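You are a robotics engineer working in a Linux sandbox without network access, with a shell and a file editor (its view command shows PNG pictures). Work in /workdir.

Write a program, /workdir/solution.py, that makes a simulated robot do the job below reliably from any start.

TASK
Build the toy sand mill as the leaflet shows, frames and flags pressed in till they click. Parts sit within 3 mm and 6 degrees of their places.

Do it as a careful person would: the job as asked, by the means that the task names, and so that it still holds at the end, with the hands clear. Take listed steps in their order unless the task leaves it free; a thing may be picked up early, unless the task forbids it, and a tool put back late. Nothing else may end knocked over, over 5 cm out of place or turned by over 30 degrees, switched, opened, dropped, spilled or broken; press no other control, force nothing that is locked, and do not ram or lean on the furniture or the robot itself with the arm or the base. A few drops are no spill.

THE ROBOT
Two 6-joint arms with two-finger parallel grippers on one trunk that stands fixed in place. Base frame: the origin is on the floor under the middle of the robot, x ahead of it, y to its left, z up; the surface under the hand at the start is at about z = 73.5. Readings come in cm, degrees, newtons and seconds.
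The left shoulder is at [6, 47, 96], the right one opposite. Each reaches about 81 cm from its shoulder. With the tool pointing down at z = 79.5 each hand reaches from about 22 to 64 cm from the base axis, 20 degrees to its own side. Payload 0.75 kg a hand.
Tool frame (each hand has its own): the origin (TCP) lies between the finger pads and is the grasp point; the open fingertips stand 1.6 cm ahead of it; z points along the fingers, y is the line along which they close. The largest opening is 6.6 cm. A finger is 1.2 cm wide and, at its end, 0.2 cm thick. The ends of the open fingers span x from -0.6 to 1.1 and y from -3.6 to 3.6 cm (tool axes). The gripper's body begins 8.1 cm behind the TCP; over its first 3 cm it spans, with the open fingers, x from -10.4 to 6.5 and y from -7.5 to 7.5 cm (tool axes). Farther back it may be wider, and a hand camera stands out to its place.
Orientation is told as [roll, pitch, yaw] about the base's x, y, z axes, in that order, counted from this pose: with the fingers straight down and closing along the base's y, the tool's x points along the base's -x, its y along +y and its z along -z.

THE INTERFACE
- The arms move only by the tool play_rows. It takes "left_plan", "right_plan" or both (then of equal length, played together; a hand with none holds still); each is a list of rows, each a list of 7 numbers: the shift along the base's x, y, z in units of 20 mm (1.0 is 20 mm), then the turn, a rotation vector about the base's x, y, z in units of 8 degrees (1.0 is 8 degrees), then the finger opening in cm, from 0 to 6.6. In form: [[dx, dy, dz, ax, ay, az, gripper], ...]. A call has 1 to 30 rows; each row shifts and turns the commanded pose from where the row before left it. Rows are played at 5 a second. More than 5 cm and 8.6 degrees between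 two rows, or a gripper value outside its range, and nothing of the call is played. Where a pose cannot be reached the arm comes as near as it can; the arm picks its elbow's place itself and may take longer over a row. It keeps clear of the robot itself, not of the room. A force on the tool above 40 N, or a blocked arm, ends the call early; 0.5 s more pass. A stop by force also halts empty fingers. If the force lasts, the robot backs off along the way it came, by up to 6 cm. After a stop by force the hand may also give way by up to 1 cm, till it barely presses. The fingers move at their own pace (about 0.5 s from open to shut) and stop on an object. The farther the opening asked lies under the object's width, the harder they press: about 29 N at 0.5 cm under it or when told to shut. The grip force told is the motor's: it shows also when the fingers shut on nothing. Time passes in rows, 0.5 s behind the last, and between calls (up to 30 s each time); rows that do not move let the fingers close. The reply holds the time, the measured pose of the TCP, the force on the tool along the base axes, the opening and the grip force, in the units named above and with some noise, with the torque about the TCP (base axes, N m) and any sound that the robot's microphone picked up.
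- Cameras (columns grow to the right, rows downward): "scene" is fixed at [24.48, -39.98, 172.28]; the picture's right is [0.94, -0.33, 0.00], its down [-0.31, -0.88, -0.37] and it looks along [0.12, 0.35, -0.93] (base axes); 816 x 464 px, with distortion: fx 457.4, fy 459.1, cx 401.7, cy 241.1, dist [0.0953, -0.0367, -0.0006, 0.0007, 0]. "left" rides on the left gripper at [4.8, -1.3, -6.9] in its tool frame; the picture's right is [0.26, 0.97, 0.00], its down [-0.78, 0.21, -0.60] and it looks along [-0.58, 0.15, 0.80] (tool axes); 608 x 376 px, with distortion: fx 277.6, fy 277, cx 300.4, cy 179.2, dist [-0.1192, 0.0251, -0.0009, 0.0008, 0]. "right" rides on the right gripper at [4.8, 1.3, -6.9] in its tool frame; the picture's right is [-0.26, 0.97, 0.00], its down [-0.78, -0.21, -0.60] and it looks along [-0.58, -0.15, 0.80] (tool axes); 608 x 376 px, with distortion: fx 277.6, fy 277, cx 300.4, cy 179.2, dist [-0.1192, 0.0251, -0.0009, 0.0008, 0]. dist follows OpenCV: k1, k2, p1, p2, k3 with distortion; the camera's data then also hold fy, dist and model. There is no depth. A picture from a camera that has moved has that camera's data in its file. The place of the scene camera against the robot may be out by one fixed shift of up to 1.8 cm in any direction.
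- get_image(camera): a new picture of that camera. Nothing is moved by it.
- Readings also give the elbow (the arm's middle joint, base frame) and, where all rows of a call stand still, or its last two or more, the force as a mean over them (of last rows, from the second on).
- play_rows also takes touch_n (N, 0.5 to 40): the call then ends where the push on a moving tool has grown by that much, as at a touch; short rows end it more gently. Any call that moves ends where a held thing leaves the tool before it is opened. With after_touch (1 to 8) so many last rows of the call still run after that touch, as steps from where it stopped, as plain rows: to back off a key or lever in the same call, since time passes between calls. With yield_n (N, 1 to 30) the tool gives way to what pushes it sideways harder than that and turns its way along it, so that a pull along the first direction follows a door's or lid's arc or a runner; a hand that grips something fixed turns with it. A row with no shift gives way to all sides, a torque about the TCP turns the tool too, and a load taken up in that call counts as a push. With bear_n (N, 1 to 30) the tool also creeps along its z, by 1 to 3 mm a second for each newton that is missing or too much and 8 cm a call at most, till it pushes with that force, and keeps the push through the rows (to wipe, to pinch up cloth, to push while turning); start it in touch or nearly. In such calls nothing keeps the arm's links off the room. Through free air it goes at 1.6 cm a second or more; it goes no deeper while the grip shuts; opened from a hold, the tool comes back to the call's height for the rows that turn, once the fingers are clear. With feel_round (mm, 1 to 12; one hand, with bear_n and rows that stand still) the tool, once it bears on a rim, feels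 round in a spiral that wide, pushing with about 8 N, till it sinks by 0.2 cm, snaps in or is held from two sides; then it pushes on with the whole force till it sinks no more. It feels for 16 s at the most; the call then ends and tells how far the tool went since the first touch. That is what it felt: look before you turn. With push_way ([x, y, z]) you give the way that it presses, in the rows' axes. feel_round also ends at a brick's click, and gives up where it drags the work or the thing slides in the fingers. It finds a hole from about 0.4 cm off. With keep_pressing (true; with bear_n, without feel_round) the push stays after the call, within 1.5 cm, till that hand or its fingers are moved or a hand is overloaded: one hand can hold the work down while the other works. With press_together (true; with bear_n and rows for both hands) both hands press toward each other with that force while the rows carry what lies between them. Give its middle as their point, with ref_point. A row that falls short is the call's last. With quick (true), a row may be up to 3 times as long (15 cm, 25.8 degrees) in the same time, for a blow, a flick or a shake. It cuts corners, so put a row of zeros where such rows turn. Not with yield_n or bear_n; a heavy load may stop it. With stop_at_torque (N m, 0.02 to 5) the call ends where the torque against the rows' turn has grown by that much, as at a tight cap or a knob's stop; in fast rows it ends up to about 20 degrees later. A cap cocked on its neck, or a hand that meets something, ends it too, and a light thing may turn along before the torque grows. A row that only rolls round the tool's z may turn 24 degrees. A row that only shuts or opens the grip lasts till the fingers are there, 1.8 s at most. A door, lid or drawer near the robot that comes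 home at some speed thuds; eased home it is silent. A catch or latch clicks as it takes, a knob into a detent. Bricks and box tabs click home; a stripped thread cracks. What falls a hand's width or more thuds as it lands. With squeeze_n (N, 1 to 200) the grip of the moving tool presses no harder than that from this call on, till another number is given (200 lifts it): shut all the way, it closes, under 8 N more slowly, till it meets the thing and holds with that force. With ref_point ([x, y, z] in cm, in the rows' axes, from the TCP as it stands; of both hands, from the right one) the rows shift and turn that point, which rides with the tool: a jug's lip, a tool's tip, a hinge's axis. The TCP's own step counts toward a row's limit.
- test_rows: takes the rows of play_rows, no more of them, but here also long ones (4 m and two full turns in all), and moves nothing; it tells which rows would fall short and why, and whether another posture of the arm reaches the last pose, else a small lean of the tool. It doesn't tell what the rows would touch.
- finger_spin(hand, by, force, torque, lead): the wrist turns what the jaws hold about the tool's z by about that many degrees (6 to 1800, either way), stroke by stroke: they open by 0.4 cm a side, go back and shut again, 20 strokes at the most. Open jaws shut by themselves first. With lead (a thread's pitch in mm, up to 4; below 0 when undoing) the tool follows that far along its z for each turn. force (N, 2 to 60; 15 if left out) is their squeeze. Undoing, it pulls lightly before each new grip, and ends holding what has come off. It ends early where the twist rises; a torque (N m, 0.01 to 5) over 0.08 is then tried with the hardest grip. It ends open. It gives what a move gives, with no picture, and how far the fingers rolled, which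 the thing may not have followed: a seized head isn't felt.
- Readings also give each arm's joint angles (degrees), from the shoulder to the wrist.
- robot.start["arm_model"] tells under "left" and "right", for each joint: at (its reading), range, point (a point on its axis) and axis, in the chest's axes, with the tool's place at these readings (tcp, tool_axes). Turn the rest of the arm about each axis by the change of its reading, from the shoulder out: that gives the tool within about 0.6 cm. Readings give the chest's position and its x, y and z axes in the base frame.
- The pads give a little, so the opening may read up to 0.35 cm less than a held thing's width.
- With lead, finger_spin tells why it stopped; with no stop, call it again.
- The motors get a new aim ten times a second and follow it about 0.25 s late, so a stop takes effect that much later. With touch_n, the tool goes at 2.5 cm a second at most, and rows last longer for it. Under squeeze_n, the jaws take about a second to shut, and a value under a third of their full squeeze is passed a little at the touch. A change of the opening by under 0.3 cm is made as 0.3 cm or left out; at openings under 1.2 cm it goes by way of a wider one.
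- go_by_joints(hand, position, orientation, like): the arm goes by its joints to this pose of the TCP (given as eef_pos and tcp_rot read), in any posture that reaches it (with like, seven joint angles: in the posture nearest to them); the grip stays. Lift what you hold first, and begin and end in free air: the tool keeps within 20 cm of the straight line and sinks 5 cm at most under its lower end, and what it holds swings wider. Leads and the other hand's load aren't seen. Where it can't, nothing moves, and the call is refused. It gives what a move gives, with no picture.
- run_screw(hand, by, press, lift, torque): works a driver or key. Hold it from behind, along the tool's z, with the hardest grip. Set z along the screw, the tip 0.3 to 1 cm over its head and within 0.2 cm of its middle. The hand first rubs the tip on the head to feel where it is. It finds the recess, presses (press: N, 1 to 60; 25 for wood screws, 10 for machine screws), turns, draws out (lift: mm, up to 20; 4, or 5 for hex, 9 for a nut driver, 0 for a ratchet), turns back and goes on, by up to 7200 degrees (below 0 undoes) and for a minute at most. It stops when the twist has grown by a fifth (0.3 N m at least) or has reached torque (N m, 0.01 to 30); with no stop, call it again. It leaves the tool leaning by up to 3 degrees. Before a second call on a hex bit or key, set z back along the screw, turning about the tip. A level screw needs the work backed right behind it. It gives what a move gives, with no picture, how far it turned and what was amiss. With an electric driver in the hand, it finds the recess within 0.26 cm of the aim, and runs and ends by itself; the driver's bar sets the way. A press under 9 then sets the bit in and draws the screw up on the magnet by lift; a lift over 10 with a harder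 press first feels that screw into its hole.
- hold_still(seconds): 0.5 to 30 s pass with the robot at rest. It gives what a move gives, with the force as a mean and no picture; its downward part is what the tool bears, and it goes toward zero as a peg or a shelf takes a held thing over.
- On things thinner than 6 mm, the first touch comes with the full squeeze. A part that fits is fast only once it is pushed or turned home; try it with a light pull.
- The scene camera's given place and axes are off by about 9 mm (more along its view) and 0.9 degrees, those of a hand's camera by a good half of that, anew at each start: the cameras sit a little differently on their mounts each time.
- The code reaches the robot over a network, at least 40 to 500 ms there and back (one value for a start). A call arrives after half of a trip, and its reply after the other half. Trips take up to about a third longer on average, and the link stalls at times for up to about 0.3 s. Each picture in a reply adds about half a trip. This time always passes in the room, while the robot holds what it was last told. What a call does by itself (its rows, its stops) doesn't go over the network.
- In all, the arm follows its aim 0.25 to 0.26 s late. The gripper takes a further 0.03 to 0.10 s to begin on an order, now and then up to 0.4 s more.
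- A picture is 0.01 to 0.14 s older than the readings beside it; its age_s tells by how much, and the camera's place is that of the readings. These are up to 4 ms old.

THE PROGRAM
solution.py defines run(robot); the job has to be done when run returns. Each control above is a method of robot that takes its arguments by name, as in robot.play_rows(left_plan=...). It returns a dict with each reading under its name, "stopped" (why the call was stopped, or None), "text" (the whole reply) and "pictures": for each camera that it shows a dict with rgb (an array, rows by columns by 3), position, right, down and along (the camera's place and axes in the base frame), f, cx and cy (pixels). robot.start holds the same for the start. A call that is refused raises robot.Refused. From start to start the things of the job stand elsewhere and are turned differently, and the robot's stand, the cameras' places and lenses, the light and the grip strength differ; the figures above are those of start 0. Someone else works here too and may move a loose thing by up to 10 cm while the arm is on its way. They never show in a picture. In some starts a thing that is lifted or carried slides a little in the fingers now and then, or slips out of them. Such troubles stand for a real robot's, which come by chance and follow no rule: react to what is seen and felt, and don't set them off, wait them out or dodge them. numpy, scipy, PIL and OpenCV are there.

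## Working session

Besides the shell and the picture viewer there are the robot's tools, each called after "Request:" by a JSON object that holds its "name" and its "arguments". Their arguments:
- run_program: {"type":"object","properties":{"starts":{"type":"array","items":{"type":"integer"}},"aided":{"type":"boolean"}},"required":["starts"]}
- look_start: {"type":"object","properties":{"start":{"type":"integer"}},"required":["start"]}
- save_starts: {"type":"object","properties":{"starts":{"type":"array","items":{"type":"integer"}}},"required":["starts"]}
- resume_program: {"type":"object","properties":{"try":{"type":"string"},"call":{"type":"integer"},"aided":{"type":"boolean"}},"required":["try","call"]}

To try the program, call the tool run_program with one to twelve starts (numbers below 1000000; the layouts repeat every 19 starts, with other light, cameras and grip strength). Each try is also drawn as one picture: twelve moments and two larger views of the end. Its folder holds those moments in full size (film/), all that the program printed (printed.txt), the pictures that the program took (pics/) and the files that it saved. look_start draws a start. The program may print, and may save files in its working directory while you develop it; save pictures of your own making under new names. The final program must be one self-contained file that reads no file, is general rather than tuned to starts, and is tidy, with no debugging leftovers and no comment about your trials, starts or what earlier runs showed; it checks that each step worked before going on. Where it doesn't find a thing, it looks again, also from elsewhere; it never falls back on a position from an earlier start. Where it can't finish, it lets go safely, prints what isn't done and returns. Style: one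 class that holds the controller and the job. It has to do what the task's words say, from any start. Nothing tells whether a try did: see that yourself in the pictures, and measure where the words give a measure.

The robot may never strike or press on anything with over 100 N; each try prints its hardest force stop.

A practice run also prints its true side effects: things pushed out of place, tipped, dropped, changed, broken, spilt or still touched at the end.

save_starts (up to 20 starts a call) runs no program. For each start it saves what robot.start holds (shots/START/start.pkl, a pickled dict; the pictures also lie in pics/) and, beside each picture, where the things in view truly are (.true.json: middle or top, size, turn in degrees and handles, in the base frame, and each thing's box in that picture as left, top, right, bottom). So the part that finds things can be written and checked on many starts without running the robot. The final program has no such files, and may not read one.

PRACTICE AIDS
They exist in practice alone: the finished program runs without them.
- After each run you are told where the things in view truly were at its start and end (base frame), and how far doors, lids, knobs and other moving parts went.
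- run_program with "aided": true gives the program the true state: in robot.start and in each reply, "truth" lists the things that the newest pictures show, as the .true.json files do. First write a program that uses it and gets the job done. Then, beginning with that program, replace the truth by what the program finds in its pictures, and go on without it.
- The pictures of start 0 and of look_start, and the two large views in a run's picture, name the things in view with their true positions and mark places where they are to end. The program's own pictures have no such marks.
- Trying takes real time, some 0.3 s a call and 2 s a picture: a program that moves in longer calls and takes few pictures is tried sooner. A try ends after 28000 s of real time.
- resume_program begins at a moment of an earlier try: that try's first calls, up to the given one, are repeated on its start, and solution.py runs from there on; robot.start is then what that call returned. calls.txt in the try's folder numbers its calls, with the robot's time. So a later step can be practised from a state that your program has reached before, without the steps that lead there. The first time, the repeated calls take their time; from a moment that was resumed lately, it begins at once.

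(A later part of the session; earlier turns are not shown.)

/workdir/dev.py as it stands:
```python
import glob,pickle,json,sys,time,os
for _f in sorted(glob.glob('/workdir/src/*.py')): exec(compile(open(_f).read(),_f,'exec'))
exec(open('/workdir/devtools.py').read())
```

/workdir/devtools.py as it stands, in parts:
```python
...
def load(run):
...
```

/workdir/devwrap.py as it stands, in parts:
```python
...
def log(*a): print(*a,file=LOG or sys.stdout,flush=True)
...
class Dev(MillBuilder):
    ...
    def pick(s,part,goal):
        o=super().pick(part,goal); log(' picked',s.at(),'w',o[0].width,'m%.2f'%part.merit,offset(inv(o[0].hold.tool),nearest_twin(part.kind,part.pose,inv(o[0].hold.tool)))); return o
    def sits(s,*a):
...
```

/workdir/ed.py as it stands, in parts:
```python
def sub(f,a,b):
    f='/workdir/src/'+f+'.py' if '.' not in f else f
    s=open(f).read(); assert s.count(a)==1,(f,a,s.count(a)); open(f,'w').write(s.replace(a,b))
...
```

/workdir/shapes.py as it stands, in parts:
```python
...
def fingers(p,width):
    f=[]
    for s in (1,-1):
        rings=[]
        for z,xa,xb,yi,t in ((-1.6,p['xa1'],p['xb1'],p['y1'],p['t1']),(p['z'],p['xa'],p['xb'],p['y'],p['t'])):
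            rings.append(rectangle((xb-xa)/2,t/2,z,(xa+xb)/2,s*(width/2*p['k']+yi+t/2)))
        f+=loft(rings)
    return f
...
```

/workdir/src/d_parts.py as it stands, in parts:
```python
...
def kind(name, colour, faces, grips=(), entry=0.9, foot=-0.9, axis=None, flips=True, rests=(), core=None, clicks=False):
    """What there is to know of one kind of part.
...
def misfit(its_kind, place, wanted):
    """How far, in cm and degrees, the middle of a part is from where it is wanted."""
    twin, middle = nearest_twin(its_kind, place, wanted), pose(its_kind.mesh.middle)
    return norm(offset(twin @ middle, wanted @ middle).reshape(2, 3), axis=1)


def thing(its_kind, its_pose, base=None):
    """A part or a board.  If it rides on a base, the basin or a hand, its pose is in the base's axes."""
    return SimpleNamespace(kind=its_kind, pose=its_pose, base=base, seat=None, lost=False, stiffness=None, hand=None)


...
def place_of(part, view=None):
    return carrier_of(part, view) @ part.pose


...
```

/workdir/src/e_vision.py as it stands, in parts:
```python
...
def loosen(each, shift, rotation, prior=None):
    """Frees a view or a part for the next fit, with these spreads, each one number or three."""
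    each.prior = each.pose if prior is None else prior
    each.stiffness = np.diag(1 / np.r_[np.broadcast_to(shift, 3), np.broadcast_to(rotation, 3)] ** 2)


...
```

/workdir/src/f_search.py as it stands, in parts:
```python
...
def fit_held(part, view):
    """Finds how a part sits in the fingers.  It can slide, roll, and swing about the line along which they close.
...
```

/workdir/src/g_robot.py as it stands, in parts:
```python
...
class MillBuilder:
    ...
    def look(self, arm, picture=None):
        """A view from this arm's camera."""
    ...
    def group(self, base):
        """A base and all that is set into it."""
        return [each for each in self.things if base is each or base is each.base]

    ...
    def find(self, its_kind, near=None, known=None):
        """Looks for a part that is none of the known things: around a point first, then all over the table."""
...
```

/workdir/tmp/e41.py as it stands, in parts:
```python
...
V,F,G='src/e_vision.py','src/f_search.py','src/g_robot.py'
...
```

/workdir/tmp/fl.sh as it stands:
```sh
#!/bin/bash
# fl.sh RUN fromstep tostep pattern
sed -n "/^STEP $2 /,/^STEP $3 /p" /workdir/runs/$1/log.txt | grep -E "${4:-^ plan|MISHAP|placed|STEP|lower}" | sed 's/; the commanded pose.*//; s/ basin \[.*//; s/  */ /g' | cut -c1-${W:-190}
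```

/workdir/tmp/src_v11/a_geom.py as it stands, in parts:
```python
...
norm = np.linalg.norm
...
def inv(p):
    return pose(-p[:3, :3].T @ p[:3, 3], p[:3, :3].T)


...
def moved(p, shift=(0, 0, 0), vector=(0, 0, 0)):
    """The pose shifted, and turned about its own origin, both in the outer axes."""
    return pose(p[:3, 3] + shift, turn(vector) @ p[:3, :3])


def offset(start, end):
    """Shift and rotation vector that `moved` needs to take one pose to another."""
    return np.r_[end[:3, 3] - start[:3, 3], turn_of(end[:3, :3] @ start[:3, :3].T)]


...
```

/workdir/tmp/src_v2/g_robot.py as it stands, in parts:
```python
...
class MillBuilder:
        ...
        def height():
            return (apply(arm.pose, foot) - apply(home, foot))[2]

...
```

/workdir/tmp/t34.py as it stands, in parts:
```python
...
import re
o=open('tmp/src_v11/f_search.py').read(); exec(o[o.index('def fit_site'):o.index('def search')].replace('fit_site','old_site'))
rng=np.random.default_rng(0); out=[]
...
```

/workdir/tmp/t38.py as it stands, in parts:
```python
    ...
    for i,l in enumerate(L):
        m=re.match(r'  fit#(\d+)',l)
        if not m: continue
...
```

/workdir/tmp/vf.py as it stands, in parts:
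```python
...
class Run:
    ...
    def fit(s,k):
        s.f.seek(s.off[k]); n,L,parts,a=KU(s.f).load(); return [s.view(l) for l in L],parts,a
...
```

View /workdir/tmp/m.png

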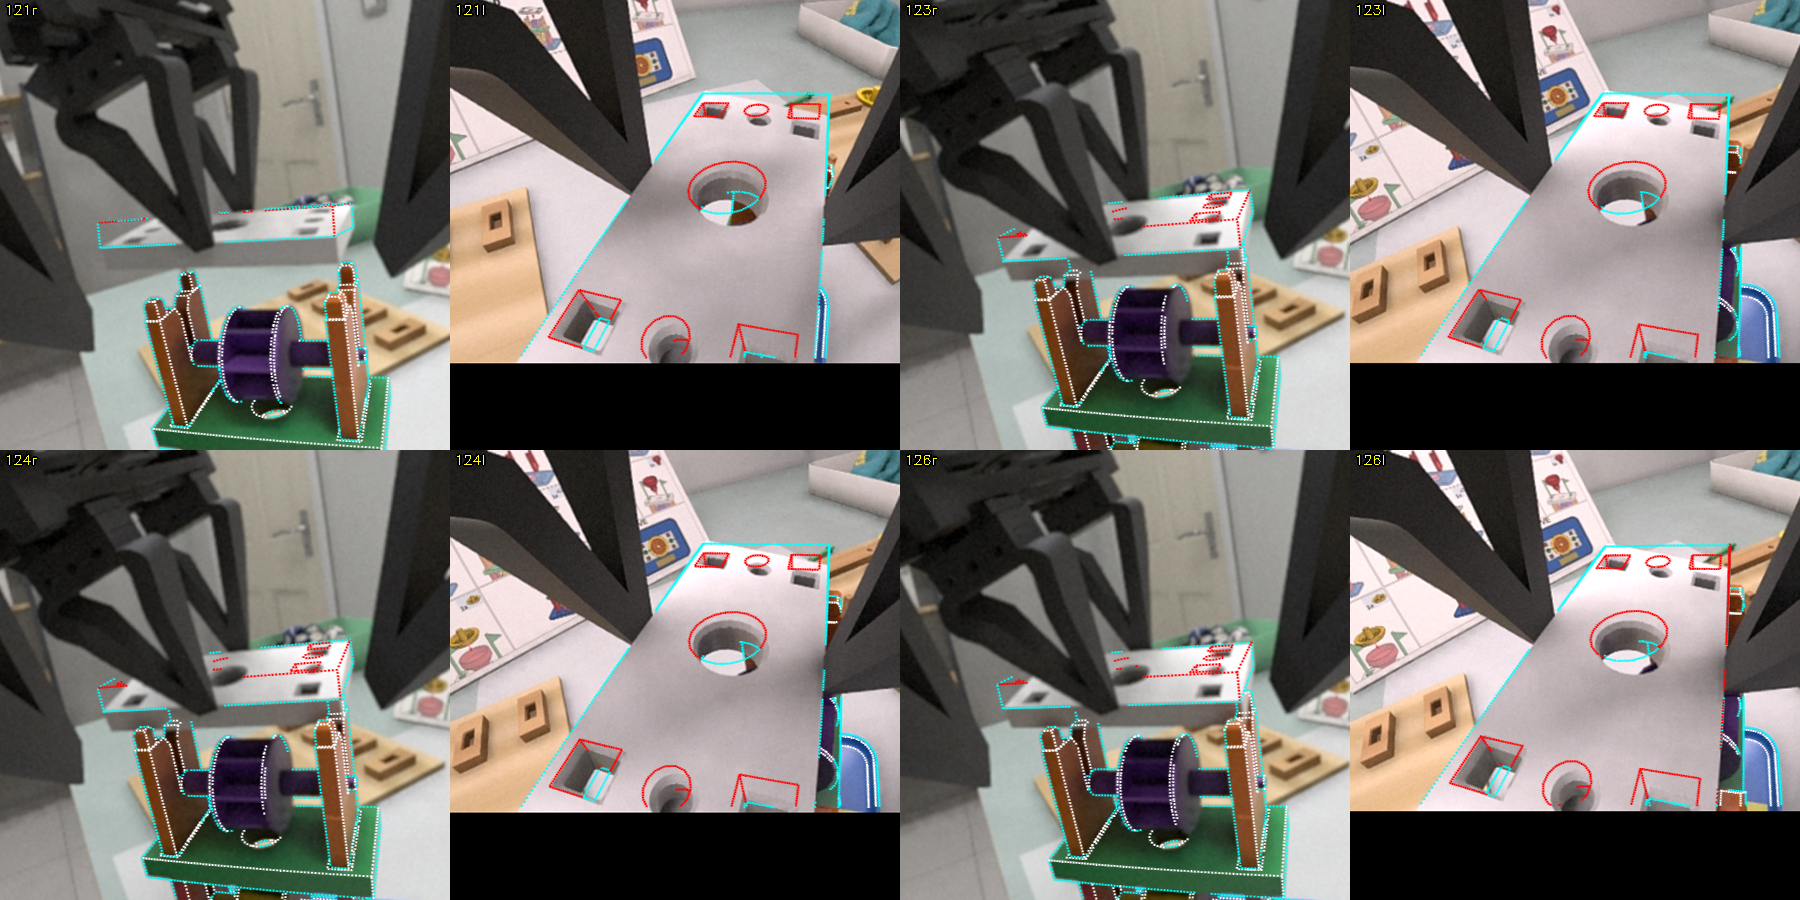

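```bash
cd /workdir && cat > tmp/t39.py <<'E'
exec(open('tmp/vf.py').read().split("if __name__")[0])
for run,k in (('031_start210',121),('030_start199',179)):
    r=Run(run); V,P,A=r.fit(k); part=P[-1]; p0=part.pose; v=V[-1]
    for sp,reach,dz in (((8,8,8),(3,2),0),((8,8,8),(24,16,10,6,4,3,2),0),((1,8,1),(24,16,10,6,4,3,2),0),((.3,8,.3),(24,16,10,6,4,3,2),0),((8,8,8),(24,16,10,6,4,3,2),0.5),((.5,8,.5),(12,7,4,3,2),0)):
        f=thing(part.kind,moved(p0,dz*Z),part.base); loosen(f,(0.4,0.15,0.4),sp); fit([v],[f],reach)
        print(run,sp,reach[0],dz,'%.2f %.2f'%(f.score,f.detail),offset(p0,f.pose))
E
python tmp/t39.py; for r in runs/02[3-8]*/log.txt runs/03*/log.txt; do sed 's/[][]/ /g' $r | awk -v r=$r '/held.*base/{if(!d){for(i=1;i<=NF;i++) if($i=="held") j=i; s=sqrt($(j+3)^2+$(j+4)^2+$(j+5)^2); if(s>0.22) {$0=$0; print substr(r,6,13),$1,$2,$(j+1),$(j+3),$(j+4),$(j+5),$(j+6),$(j+7),$(j+8)}}; d=1} /^ picked/{d=0}'; done
```

```text
031_start210 (8, 8, 8) 3 0 0.05 -0.06 [-0.   -0.01 -0.01 -0.19  0.34  0.36]
031_start210 (8, 8, 8) 24 0 0.84 0.39 [ 0.18  0.    0.54 -0.31  1.35 -0.11]
031_start210 (1, 8, 1) 24 0 0.84 0.40 [ 0.18  0.    0.54 -0.28  1.36 -0.12]
031_start210 (0.3, 8, 0.3) 24 0 0.85 0.40 [ 0.18  0.    0.54 -0.17  1.36 -0.13]
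031_start210 (8, 8, 8) 24 0.5 0.84 0.39 [ 0.18  0.    0.54 -0.34  1.35 -0.1 ]
031_start210 (0.5, 8, 0.5) 12 0 0.84 0.39 [ 0.18  0.    0.54 -0.23  1.37 -0.14]
030_start199 (8, 8, 8) 3 0 0.65 0.07 [-0.07  0.06  0.25 -2.33  1.5  -1.03]
030_start199 (8, 8, 8) 24 0 0.82 0.30 [-0.06 -0.01  0.42  1.44  0.23  0.05]
030_start199 (1, 8, 1) 24 0 0.81 0.30 [-0.07 -0.01  0.42  1.01  0.15 -0.12]
030_start199 (0.3, 8, 0.3) 24 0 0.81 0.30 [-0.07 -0.    0.42  0.38  0.02 -0.33]
030_start199 (8, 8, 8) 24 0.5 0.82 0.31 [-0.06 -0.01  0.42  1.43  0.23  0.04]
030_start199 (0.5, 8, 0.5) 12 0 0.81 0.29 [-0.07 -0.01  0.42  0.64  0.08 -0.25]
023_start18/l fit#92 flag s0.85 0.05 0.03 -0.29 0.21 -0.55 0.83
023_start19/l fit#54 orange s0.89 0.12 -0.05 0.31 0.85 -0.6 0.1
023_start19/l fit#68 purple s0.76 -0.02 -0.08 0.35 2.41 3.7 -0.32
023_start19/l fit#81 white s0.74 0.12 0.01 0.65 -0.37 0.11 0.03
023_start34/l fit#22 red s0.92 0.02 -0.04 0.26 0.34 0.1 -0.63
023_start34/l fit#29 yellow s0.81 0.08 -0. 0.51 0.06 0.99 -0.93
023_start34/l fit#58 purple s0.82 0.1 -0.03 0.62 0.72 3.48 -1.16
023_start35/l fit#103 flag s0.97 -0.08 -0.03 0.26 1.09 -6.67 -0.4
023_start39/l fit#69 white s0.79 0.06 -0. 0.32 -0.32 0.05 0.07
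023_start40/l fit#99 flag s0.97 -0.08 -0.07 0.39 4.54 4.34 2.6
023_start41/l fit#33 yellow s0.78 -0.11 0.06 0.29 -2.93 -2.02 -1.18
023_start41/l fit#89 flag s0.95 0.55 0. 0.47 -0.08 3.98 -0.28
024_start28/l fit#34 yellow s0.70 -0.09 0.05 0.21 -1.38 -2.54 -0.21
024_start28/l fit#49 orange s0.80 0.11 -0.06 0.49 0.84 -0.52 0.06
024_start28/l fit#63 purple s0.77 0.11 0.02 -0.2 1.26 -2.52 0.68
024_start28/l fit#105 flag s0.96 0.08 0.07 -0.49 -0.16 -0.94 0.02
024_start30/l fit#49 orange s0.80 0.13 -0. 0.54 -0.07 0.18 -0.43
024_start33/l fit#69 white s0.83 0.07 0. 0.45 -0.45 -0.2 0.35
024_start36/l fit#71 flag s0.93 -0.07 -0.05 0.29 1.53 0.21 1.26
024_start36/l fit#80 flag s0.90 0.07 0.04 -0.32 0.26 -0.41 -0.22
024_start36/l fit#91 flag s0.97 -0.08 -0.03 0.24 1.25 -0.78 0.51
024_start36/l fit#108 flag s0.94 0.02 0.04 -0.23 -0.24 -2.46 -1.38
024_start57/l fit#125 funnel s0.88 -0.25 -0.06 0.06 3.69 -7.83 1.6
025_start60/l fit#101 flag s0.60 0.01 -0.3 -0.1 -3.19 -0.25 -2.44
025_start60/l fit#112 flag s0.94 -0.07 -0.03 0.29 -1.71 -4.43 -2.53
025_start60/l fit#119 flag s0.93 0.14 0.03 -0.46 0.42 -3.08 -0.34
025_start60/l fit#137 flag s0.91 0.06 0.05 -0.42 -0.27 -2.37 -0.76
025_start62/l fit#46 green s0.94 0.23 -0.01 0.62 0.68 -0.79 -0.31
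025_start63/l fit#25 red s0.89 0.22 0.01 0.56 -0.23 -0.09 -0.16
025_start63/l fit#32 red s0.90 0.01 0.06 0.5 -0.62 0.13 -0.48
025_start63/l fit#90 white s0.62 0.08 -0.01 0.33 -0.22 0.59 -0.13
025_start63/l fit#148 flag s0.88 0.06 0.02 -0.24 0.57 -2.02 0.64
025_start63/l fit#179 funnel s0.87 0.08 0.02 0.36 -0.55 -0.03 -1.34
025_start64/l fit#41 yellow s0.79 0.02 -0.01 0.28 0.15 1.55 -0.71
025_start64/l fit#72 orange s0.91 0.07 -0.06 0.33 0.88 -0.18 -0.09
025_start65/l fit#146 sieve s0.80 0.06 -0.01 0.56 0.32 -0.96 0.24
025_start67/l fit#73 orange s0.69 -0.05 0.12 0.31 -1.54 0.08 -0.5
025_start67/l fit#131 flag s0.90 0.07 0.02 -0.33 0.19 -0.47 0.04
025_start67/l fit#151 flag s0.90 0.03 0.03 -0.25 0.02 -0.34 -0.23
025_start69/l fit#95 flag s0.87 0.07 0.02 -0.27 0.17 -0.24 -0.31
025_start73/l fit#168 sieve s0.92 -0.02 0.01 0.51 -0.2 -0.58 -1.06
027_start103/ fit#60 purple s0.82 0.02 -0.02 0.25 0.78 -0.39 -0.48
027_start103/ fit#89 white s0.70 0.1 0. 0.38 -0.24 2.33 -0.3
027_start103/ fit#98 flag s0.96 -0.02 -0.11 0.26 0.27 -1.23 -1.5
027_start103/ fit#106 flag s0.94 0.15 0.1 0.24 -0.77 1.01 0.38
027_start103/ fit#117 flag s0.95 -0.09 -0.04 0.24 -2.87 2.85 -1.12
027_start103/ fit#133 funnel s0.94 -0.02 -0.02 0.41 0.59 0.61 -0.63
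027_start112/ fit#13 cup s0.85 -0.04 -0.34 0.03 12.11 -0.43 1.28
027_start112/ fit#63 orange s0.84 0.04 -0.01 0.28 0.06 -0.04 -0.11
027_start115/ fit#16 red s0.92 0.19 -0.13 0.58 1.15 -0.77 -0.42
027_start115/ fit#31 red s0.91 0.24 -0.02 0.6 0.15 -0.52 -0.05
027_start117/ fit#22 red s0.38 0.28 -0.13 0.34 1.02 3.16 -0.6
027_start117/ fit#30 red s0.90 0.03 0.01 0.8 0.03 0.18 -0.36
027_start117/ fit#131 flag s0.89 0.39 -0.02 0.08 0.13 3.82 0.21
027_start118/ fit#72 green s0.86 0.07 -0. 0.4 0.01 0.21 0.11
027_start118/ fit#123 flag s0.99 0.33 0.07 0.16 -0.58 2.34 -0.06
027_start118/ fit#152 funnel s0.90 0. -0. 0.4 0.07 0.21 -0.22
027_start62/l fit#52 green s0.94 0.05 -0. 0.24 0.16 -0.33 0.02
027_start62/l fit#135 flag s0.92 0.03 0.04 -0.25 0.1 -1.51 0.31
028_start112/ fit#23 red s0.93 0.01 0.05 0.54 -0.47 0.1 -0.28
028_start112/ fit#95 white s0.72 0. -0. 0.53 0.29 -0.27 -0.04
028_start112/ fit#108 flag s0.94 -0.13 -0.03 0.29 2.84 -1.93 2.68
028_start112/ fit#126 flag s0.91 -0.01 -0.02 0.24 -5.72 4.48 1.37
028_start115/ fit#138 flag s0.88 0.54 0. -0.03 0.13 2.04 -1.17
028_start121/ fit#44 red s0.30 0.28 0.23 0.13 -4.12 4.8 -0.93
028_start121/ fit#170 flag s0.94 -0.07 -0.08 0.27 -5.42 -2.86 1.83
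028_start122/ fit#58 orange s0.91 0.03 -0. 0.44 0.28 -1.3 0.66
028_start122/ fit#65 orange s0.87 0.08 -0. 0.4 0.02 -0.47 0.1
028_start122/ fit#104 flag s0.98 -0.06 -0.03 0.21 -0.88 1.82 -0.6
028_start122/ fit#126 flag s0.98 -0.05 -0.04 0.24 0.75 0.04 0.32
028_start122/ fit#133 flag s0.93 0.15 -0.04 0.22 0.37 1.32 0.38
028_start124/ fit#76 orange s0.96 -0.05 0.19 -0.15 -4.05 -2.06 -1.42
028_start125/ fit#117 flag s0.93 -0.06 -0.04 0.29 -0.01 -3.03 -0.64
028_start127/ fit#21 red s0.91 0.01 -0.1 0.21 0.97 0.05 0.04
028_start127/ fit#64 orange s0.89 0.03 0.05 0.31 -0.79 -0.1 -0.08
028_start127/ fit#102 flag s0.91 -0.08 -0.02 0.21 -3.73 -2.11 -2.2
028_start127/ fit#125 flag s0.83 0.01 0.02 -0.23 0.28 -1.9 -0.06
028_start69/l fit#125 flag s0.86 0.08 0.04 -0.35 0.27 -0.41 0.06
030_start199/ fit#76 white s0.09 -0.17 -0.14 -0.04 0.91 -1.41 -1.74
030_start199/ fit#179 white s0.74 -0.14 0.07 0.3 -9.78 -0.21 -4.11
030_start199/ fit#227 funnel s0.86 0.06 -0.01 0.22 -0.46 3.47 0.43
030_start199/ fit#236 sieve s0.90 -0.02 0. 0.4 0.42 -0.33 -0.12
031_start199/ fit#48 yellow s0.80 0.12 -0.01 0.61 -0.03 2.31 -0.81
031_start199/ fit#82 orange s0.87 0.05 -0. 0.4 0.02 -0.36 0.
031_start199/ fit#92 purple s0.74 -0.02 -0.02 0.32 0.38 2.64 0.03
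031_start202/ fit#50 yellow s0.67 -0.15 -0.05 0.32 -1.59 0.78 -1.02
031_start210/ fit#21 red s0.85 0.21 0. 0.41 -0.08 -0.03 0.05
031_start210/ fit#49 yellow s0.53 -0.12 0. 0.2 -0.84 2.14 -0.41
031_start210/ fit#66 green s0.88 0.11 -0. 0.67 -0.1 0.35 -0.12
```

```bash
cd /workdir && grep -n "fit_held" src/*.py devwrap.py t_*.py && sed -n '/^def fit_held/,/^def search/p' src/f_search.py && sed -n '/    def sight/,/    def place/p' src/g_robot.py
```

```text
src/f_search.py:133:def fit_held(part, view):
src/g_robot.py:605:        fit_held(part, self.look(arm))
src/g_robot.py:646:            fit_held(part, views[-1])
def fit_held(part, view):
    """Finds how a part sits in the fingers.  It can slide, roll, and swing about the line along which they close.

    White tells nothing in the hand's shadow, so a white part is rated by its edges alone.
    """
    pads, finds = pose(0.7 * FINGERTIP * Z), []
    for by in (0, -18, 18, -36, 36):
        find = thing(part.kind, pads @ pose(rotation=turn(by * Y)) @ inv(pads) @ part.pose, part.base)
        loosen(find, (0.4, 0.15, 0.4), 8)
        fit([view], [find], (24, 16, 10, 6, 4, 3, 2))
        agreement = 0.7 if part.kind.colour == "white" else overlap(view, find, [])[0]
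        find.merit = (0.3 + find.score + 0.7 * find.detail) * agreement - abs(by) / 500
        finds.append(find)
        if find.score > 0.7 and find.merit > 0.6:
            break
    best = max(finds, key=lambda each: each.merit)
    part.pose, part.merit = best.pose, best.merit


def shift_to_fit(view, parts, point, reach):
    """The shift across a view, up to about `reach` cm at a point, that lays these parts best on their colours."""
    scale = apply(inv(view.pose), point)[2] / view.focal
    return view.pose[:3, :2] @ (scale * best_shift(view, visible_edges(view, parts), 2 * (reach / abs(scale[0]) // 2)))


def line_up(view, hand):
    """Corrects the place of a view by where it shows the other hand's fingers."""
    trial, own = copy(view), OTHER[hand]
    trial.unsure = cv2.dilate(finger_pixels(view, view.tools[own], view.widths[own]), np.ones((5, 5)))
    trial.screens, fingers = [], fingers_at(view.tools[hand], view.widths[hand], 5.5)
    trial.pose = moved(view.pose, -shift_to_fit(trial, [fingers], middle_of(fingers), 1.2))
    loosen(trial, 0.25, 0.1)
    fit([trial], [fingers], (6, 4, 3, 2), 3.0)
    if fingers.score > 0.35:
        shift, ray = (trial.pose - view.pose)[:3, 3], unit(middle_of(fingers) - view.pose[:3, 3])
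        view.pose = moved(view.pose, shift - (shift @ ray) * ray)


def fit_site(views, base, group, part):
    """Fits a base, its group and a part near it.  The last view is trusted; the pose of one before it is not.

    The round parts are centred over the basin, so for them it counts how the play adds up with the height.
    Returns the share of the group's outline that was found.
    """
    point, free = np.mean([middle_of(each) for each in (*group, part)], 0), (*views, *group, part)
    shifts, finds = [], []
    for view in views[:-1]:
        line_up(view, views[-1].arm.hand)
        shift, ray = shift_to_fit(view, group, point, 3.0), point - view.pose[:3, 3]
        base.pose = moved(base.pose, shift)
        shifts.append(-ray * shift[2] / ray[2])
    shifts.append(shift_to_fit(views[-1], group, middle_of(part), 1.4))
    starts = [each.pose for each in free]
    for by in [0 * Z] + [shift for shift in shifts if norm(shift) > 0.35]:
        for each, start in zip(free, starts):
            each.pose = moved(start, by * (each is base))
        for view in views[:-1]:
            loosen(view, 0.4, 0.7)
        for each in group:
            if each.seat is not None:
                play = 0.08 + 0.02 * each.seat[2, 3] * (part.kind.axis is Z)
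                loosen(each, (play, play, 0.04), 0.7, nearest_twin(each.kind, each.seat, each.pose))
        level = pose((*base.pose[:2, 3], TABLE), turn(heading(base.pose[:, 0]) * Z))
        loosen(base, (0.5, 0.5, 0.35), (0.6, 0.6, 4), level)
        loosen(part, 0.3, 5)
        fit(views, group + [part], (12, 7, 4, 3, 2, 1.5), 3.0)
        merit = sum(view.support * (1 + 0.7 * view.detail / max(view.score, 0.1)) for view in views)
        share = sum(each.support for each in group) / (sum(each.extent for each in group) + 1)
        finds.append((merit, share, [(each.pose, each.score) for each in free]))
    _, share, results = max(finds, key=lambda find: find[0])
    for each, result in zip(free, results):
        each.pose, each.score = result
    return share


def search(views, its_kind, others, region=TABLE_TOP):
    def sight(self, arm, helper, part, base):
        """Fits a part, and the base with all that is in it, to a view from each hand."""
        views = [self.look(each) for each in (helper, arm) if each]
        share = fit_site(views, base, [each for each in self.group(base) if each is not part], part)
        if part.base is arm and part.score < 0.45:
            fit_held(part, views[-1])
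        self.square_up(arm)
        if base is self.basin and share < 0.35:
            self.lose(base, "is not where it was")

    def place(self, arm, part, site):
```

```bash
cd /workdir && cp -r src tmp/src_v12a && cat > tmp/e43.py <<'E'
from ed import *
F,G='src/f_search.py','src/g_robot.py'
sub(F,'''    """Finds how a part sits in the fingers.  It can slide, roll, and swing about the line along which they close.
''','''    """The pose of a part in the fingers.  It can slide, roll, and swing about the line along which they close.
''')
sub(F,'''    best = max(finds, key=lambda each: each.merit)
    part.pose, part.merit = best.pose, best.merit
''','''    return max(finds, key=lambda each: each.merit).pose
''')
sub(F,'''    The round parts are centred over the basin, so for them it counts how the play adds up with the height.
    Returns''','''    The base may have been pushed, and a held part may have slid, so the fit is begun in several ways.
    The round parts are centred over the basin, so for them it counts how the play adds up with the height.
    Returns''')
sub(F,'''    starts = [each.pose for each in free]
    for by in [0 * Z] + [shift for shift in shifts if norm(shift) > 0.35]:
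        for each, start in zip(free, starts):
''','''    starts = [[each.pose for each in free]]
    in_hand = fit_held(part, views[-1]) if part.base is views[-1].arm else part.pose
    if (misfit(part.kind, in_hand, part.pose) > (0.1, 2.5)).any():
        starts.append(starts[0][:-1] + [in_hand])
    for by, poses in product([0 * Z] + [shift for shift in shifts if norm(shift) > 0.35], starts):
        for each, start in zip(free, poses):
''')
sub(F,'''        finds.append((merit, share, [(each.pose, each.score) for each in free]))
    _, share, results = max(finds, key=lambda find: find[0])
    for each, result in zip(free, results):
        each.pose, each.score = result
''','''        finds.append((merit, share, [each.pose for each in free]))
    _, share, results = max(finds, key=lambda find: find[0])
    for each, result in zip(free, results):
        each.pose = result
''')
sub(G,"        fit_held(part, self.look(arm))","        part.pose = fit_held(part, self.look(arm))")
sub(G,'''        if part.base is arm and part.score < 0.45:
            fit_held(part, views[-1])
''','')
sub('devwrap.py',"'m%.2f'%part.merit,offset(inv(o[0].hold.tool)","offset(inv(o[0].hold.tool)")
E
PYTHONPATH=. python tmp/e43.py; grep -n "\.score" src/g_robot.py
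cat > tmp/t40.py <<'E'
# fit_site of v11 and new, with a slid part
exec(open('tmp/vf.py').read().split("if __name__")[0])
import re
o=open('tmp/src_v11/f_search.py').read(); exec(o[o.index('def fit_site'):o.index('def search')].replace('fit_site','old_site'))
rng=np.random.default_rng(1); out=[]
for run in sys.argv[2:]:
    r=Run(run)
    L=open(r.d+'/log.txt').read().split('\n'); ks=[]; new=True
    for i,l in enumerate(L):
        if l.startswith(' picked'): new=True
        if ' held ' in l and '| base' in l and '| base' not in L[i-1]:
            if rng.random()<(0.7 if new and 'white' in l else 0.07): ks.append(int(re.match(r'  fit#(\d+)',l).group(1)))
            new=False
    for k in ks:
        V,P,A=r.fit(k); part=P[-1]
        s0=[p.pose for p in P]; res=[]; ref=None
        down=-V[-1].tools[part.base.hand][2,:3]; d=rng.uniform(0.3,0.8)
        for f,dd in ((old_site,0),(fit_site,0),(old_site,d),(fit_site,d)):
            for p,s in zip(P,s0): p.pose=s
            for v in V: v.pose=v.first
            if dd: part.pose=moved(ref,-dd*down,Y*dd*4)
            t=time.process_time(); f(V,P[0],P[:-1],part); t=time.process_time()-t
            res.append((inv(P[0].pose)@place_of(part,V[-1]),t))
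            if f is fit_site and not dd: ref=part.pose
        out.append((run,k,part.kind.name,d,np.array([[*misfit(part.kind,x,res[1][0]),t] for x,t in res])))
    pickle.dump(out,open(sys.argv[1],'wb'))
E
cat > tmp/t41.py <<'E'
import pickle,numpy as np
np.set_printoptions(precision=2,suppress=True,linewidth=150)
D=pickle.load(open('tmp/h0.pkl','rb'))+pickle.load(open('tmp/h1.pkl','rb'))
bad=lambda A:(A[...,0]>0.12)|(A[...,1]>2.5)
for n in sorted({d[2] for d in D}):
    A=np.array([d[4] for d in D if d[2]==n]); print(n,len(A),'differ',bad(A).sum(0),'cpu',A[...,2].mean(0))
for d in D:
    if bad(d[4])[[0,3]].any(): print(d[:3],'%.2f'%d[3],d[4][[0,2,3],:2].ravel())
E
R=($(ls -d runs/03*/fits.pkl runs/02[5-8]*/fits.pkl | cut -d/ -f2)); H=$((${#R[@]}/2))
(OMP_NUM_THREADS=1 timeout 560 python tmp/t40.py tmp/h0.pkl ${R[@]:0:$H} & OMP_NUM_THREADS=1 timeout 560 python tmp/t40.py tmp/h1.pkl $(printf '%s\n' ${R[@]:$H} | tac); wait); python tmp/t41.py
```

```text
cup 6 differ [0 0 1 0] cpu [0.17 0.2  0.14 0.36]
flag 28 differ [3 0 7 2] cpu [0.32 0.47 0.26 0.58]
funnel 5 differ [0 0 0 0] cpu [0.62 0.62 0.48 0.97]
green deck 4 differ [0 0 0 0] cpu [0.44 0.6  0.35 0.92]
orange frame 12 differ [0 0 0 0] cpu [0.4  0.39 0.29 0.64]
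purple wheel 7 differ [1 0 0 0] cpu [0.49 0.71 0.36 1.02]
red frame 13 differ [0 0 3 1] cpu [0.21 0.32 0.16 0.47]
sieve 5 differ [0 0 0 0] cpu [0.68 0.58 0.53 0.96]
white deck 33 differ [ 7  0 17  0] cpu [0.69 0.71 0.54 1.14]
yellow wheel 5 differ [0 0 0 0] cpu [0.37 0.83 0.26 0.84]
('025_start67', 86, 'purple wheel') 0.41 [0.17 7.22 0.04 0.33 0.06 0.48]
('025_start69', 78, 'white deck') 0.77 [ 0.2   0.16  0.89 10.25  0.    0.03]
('027_start114', 140, 'flag') 0.70 [0.09 4.08 0.44 3.55 0.03 0.79]
('030_start199', 76, 'white deck') 0.43 [ 0.9  29.08  0.14  1.22  0.1   1.38]
('030_start199', 147, 'white deck') 0.34 [1.73 0.48 1.8  0.53 0.   0.01]
('030_start199', 151, 'white deck') 0.78 [1.72 0.48 1.84 7.99 0.01 0.03]
('030_start199', 167, 'white deck') 0.57 [2.8  0.42 2.99 8.78 0.02 0.07]
('030_start199', 192, 'flag') 0.69 [0.05 5.01 0.34 3.22 0.07 6.57]
('028_start121', 50, 'red frame') 0.39 [0.04 1.27 0.14 0.63 0.13 0.54]
('028_start119', 128, 'flag') 0.70 [0.05 2.82 0.45 5.91 0.05 4.04]
('027_start62', 100, 'white deck') 0.41 [1.98 0.42 0.36 0.19 0.   0.02]
('027_start62', 112, 'white deck') 0.51 [0.41 0.46 1.18 0.21 0.07 0.01]
```

```bash
cd /workdir && W=165 tmp/fl.sh 031_start210 10 11 'plan|MISHAP|fit|nudge|picked|travel|search' | awk '/picked/{print; exit} {print}' | head -70
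```

```text
 plan [615 t898 cpu98] flag [ 64.62 -31.94 73.87] right [ 65.5 -33.2 75.2] yaw101 tilt33 roll-15 w 0.6 via [10. 4.2 2.1] [ -0. -0. -135.]
 travel [616 t904 cpu98] r [ 61.2 -36.4 87.2] yaw71 tilt-0 roll0 q [ 11. 49. 49. -0. 82. -60.] err 0.2 0.3
 fit#190 flag s0.38 n39 [ 0.13 -0.03 0.03 -0.23 -0.24 -1.02] | views [0.38]
 fit#191 flag s0.42 n44 [ 0.15 -0. -0.03 1.7 -1.78 -0.11] | views [0.42]
 plan [617 t904 cpu101] flag [ 63.6 -32.6 76.07] right [ 64.6 -33.2 75.9] yaw102 tilt-16 roll-14 w 0.6 via [10. 4.2 2.1] [ 0. 0. 180.]
 travel [618 t908 cpu101] r [ 60.8 -36.3 87.6] yaw72 tilt-0 roll0 q [ 11. 47. 51. 0. 82. -61.] err 0.2 0.4
 fit#192 flag s0.47 n54 [ 0.11 -0.05 -0. 1.28 -5.3 -2.53] | views [0.47]
 fit#193 flag s0.44 n49 [ 0.09 -0.07 0.07 -1.1 1.86 0.84] | views [0.44]
 travel [620 t911 cpu102] r [ 63.9 -32.7 81.1] yaw102 tilt-16 roll-14 q [ 20. 52. 57. -21. 61. -71.] err 0.3 0.2
 fit#194 flag s0.56 n147 [ 0.05 0.14 0.14 -12.5 -10.42 -9.59] | views [0.41 0.66]
 nudge [ 0.06 -0.05 -0.02 -0.63 0.07 -0.49]
 nudge [-0.1 -0.05 -0.03 -0.46 0.47 -0.51]
 nudge [ 0.05 -0.01 -0. -0.35 0.28 -0.58]
 nudge [ 0.04 -0.06 -0.06 -0.36 0.37 -0.61]
MISHAP [627 t920 cpu102] the flag was not caught by the fingers
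 travel [630 t929 cpu103] r [ 53.3 -31.5 97.5] yaw15 tilt-0 roll0 q [18. 29. 64. -0. 87. 3.] err 0.3 0.5
 travel [632 t931 cpu103] r [ 57.5 -40.4 97.5] yaw70 tilt-0 roll0 q [ 7. 35. 55. -0. 90. -62.] err 0.1 0.2
 search flag ('m0.59 d0.06', array([ 64.49, -31.79, 73.9 ]), 93)
 travel [635 t936 cpu104] r [ 58.9 -31.4 87.2] yaw15 tilt-0 roll0 q [16. 46. 55. 0. 80. 2.] err 0.4 0.5
 fit#195 flag s0.56 n59 [0.12 0.06 0.01 3.94 5.06 2.5 ] | views [0.56]
 fit#196 flag s0.55 n58 [ 0.13 0.05 -0.02 2.89 7.32 2.02] | views [0.55]
 plan [636 t936 cpu107] flag [ 63.65 -32.3 75.31] right [ 64.6 -33.4 75.8] yaw-77 tilt26 roll15 w 0.6 via [10. 4.2 2.1] [ 0. 0. 180.]
 travel [637 t942 cpu107] r [ 59.9 -29.6 86.8] yaw-17 tilt-0 roll0 q [18. 50. 47. 0. 82. 34.] err 0.1 0.3
 fit#197 flag s0.72 n70 [-0.04 -0.05 -0.14 -9.7 5.68 -4.25] | views [0.72]
 fit#198 flag s0.65 n62 [ 0.02 -0.12 -0.26 -5.12 -1.61 -4.54] | views [0.65]
 plan [638 t942 cpu110] flag [ 64.14 -31.88 74.27] right [ 64.9 -32.5 75.5] yaw98 tilt-30 roll-15 w 0.6 via [10. 4.2 2.1] [ 0. 0. 180.]
 travel [639 t948 cpu111] r [ 60.6 -36.1 87.6] yaw68 tilt-0 roll0 q [ 11. 47. 52. -0. 81. -57.] err 0.2 0.4
 fit#199 flag s0.49 n48 [-0.16 0.02 0.24 -3.08 2.7 -1.38] | views [0.49]
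 fit#200 flag s0.47 n47 [-0.07 0.07 0.11 -2.13 3.18 -0.5 ] | views [0.47]
 plan [640 t948 cpu114] flag [ 63.59 -32.53 75.97] right [ 64.6 -33.1 75.8] yaw102 tilt-19 roll-14 w 0.6 via [10. 4.2 2.1] [ 0. 0. 180.]
 travel [641 t953 cpu114] r [ 60.8 -36.2 87.5] yaw72 tilt-0 roll0 q [ 11. 47. 51. -0. 81. -61.] err 0.1 0.3
 fit#201 flag s0.54 n53 [-0.13 -0.11 0.43 1.88 -1.51 -0.59] | views [0.54]
 fit#202 flag s0.54 n53 [-0.11 -0.09 0.38 1.87 -1.74 -0.71] | views [0.54]
 travel [643 t956 cpu114] r [ 64.3 -32.3 80.1] yaw100 tilt-19 roll-14 q [ 21. 55. 54. -24. 63. -68.] err 0.2 0.4
 fit#203 flag s0.67 n152 [ -0.2 0.04 0.6 -14.61 -1.43 -6.26] | views [0.56 0.74]
 nudge [ 0.04 -0.03 -0.1 -0.27 -0.06 -0.37]
 nudge [ 0.06 -0.08 0.04 -0.27 -0.16 -0.46]
 nudge [-0.01 0.02 -0.06 0.01 0.06 0.08]
 nudge [-0.05 0.01 -0.14 -0. 0.25 0.01]
 nudge [-0.09 -0.02 -0.13 -0.11 0.35 0.08]
MISHAP [651 t966 cpu115] the flag was not caught by the fingers
 travel [654 t974 cpu115] r [ 53.5 -31.4 97.5] yaw15 tilt-0 roll0 q [18. 30. 63. -0. 87. 4.] err 0.3 0.4
 travel [656 t977 cpu115] r [ 57.7 -40.3 97.5] yaw70 tilt-0 roll0 q [ 7. 35. 54. -0. 91. -62.] err 0.1 0.3
 search flag ('m0.54 d0.04', array([ 64.68, -31.86, 74.03]), 89)
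 travel [658 t981 cpu116] r [ 60.1 -28.7 87.3] yaw-16 tilt-0 roll0 q [19. 52. 43. -0. 85. 34.] err 0.2 0.2
 fit#204 flag s0.71 n66 [-0.24 0.11 0.25 -2.26 4.16 -0.75] | views [0.71]
 fit#205 flag s0.71 n67 [-0.2 0.08 0.18 -5.64 9.54 -1.97] | views [0.71]
 plan [659 t981 cpu124] flag [ 64.37 -31.87 74.26] right [ 65.3 -33.8 75.8] yaw-81 tilt-0 roll15 w 0.6 via [ 46.06 -48.98 74.13] [ 86.8 -35.9 -34.7]
 travel [660 t991 cpu124] r [ 59.3 -29.6 87.6] yaw-6 tilt-0 roll0 q [18. 48. 49. -0. 83. 24.] err 0.3 0.2
 fit#206 flag s0.71 n67 [ 0.04 0.01 -0.04 -1.24 -0.99 -0.58] | views [0.71]
 fit#207 flag s0.67 n63 [ 0.04 0.01 -0.03 -0.93 3.4 -0.08] | views [0.67]
 travel [662 t995 cpu125] r [ 64.5 -33.8 80.6] yaw-80 tilt-0 roll15 q [13. 50. 61. -1. 54. 93.] err 0.1 0.3
 fit#208 flag s0.78 n194 [ 0.08 0.02 -0.11 -8.46 5.94 -3.49] | views [0.7 0.83]
 nudge [ 0.05 0.04 -0.03 -0.29 -0.22 -0.06]
 nudge [ 0.01 0.05 -0.05 -0.22 -0.01 -0.08]
 nudge [ 0.06 0.03 -0.06 -0.23 -0.01 -0.09]
 nudge [-0.02 0.01 -0.02 -0.25 0.09 -0.1 ]
 fit#209 flag held s0.76 n71 [ 0.09 0.23 -0.06 3.68 -2.23 0.42] | views [0.76]
 picked [671 t1005 cpu125] w 0.48 m0.77 [ 0.22 0.02 -0.1 4.33 -4.79 0.25]
```

```bash
cd /workdir && S=380 C=4 PAD=25 python tmp/vf.py 031_start210 191r 191 192 194 197r 197 206 208r 208
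```

```text
191r flag 0.42 [ 64.81 -28.52  73.92] [ -10.7  125.  -115.5]
191 flag 0.42 [ 64.81 -28.52  73.92] [ -10.7  125.  -115.5]
192 flag 0.47 [ 65.44 -35.14  74.73] [  19.6  -91.5 -141.6]
194 flag 0.56 [ 65.51 -35.    74.84] [  17.7 -115.6 -134. ]
197r flag 0.72 [ 65.54 -35.02  74.34] [   3.3 -111.2 -122.7]
197 flag 0.72 [ 65.54 -35.02  74.34] [   3.3 -111.2 -122.7]
206 flag 0.71 [ 65.87 -34.98  74.21] [  10.1 -124.5 -122. ]
208r flag 0.78 [ 65.84 -34.92  74.3 ] [   0.6 -123.  -116.8]
208 flag 0.78 [ 65.84 -34.92  74.3 ] [   0.6 -123.  -116.8]
```

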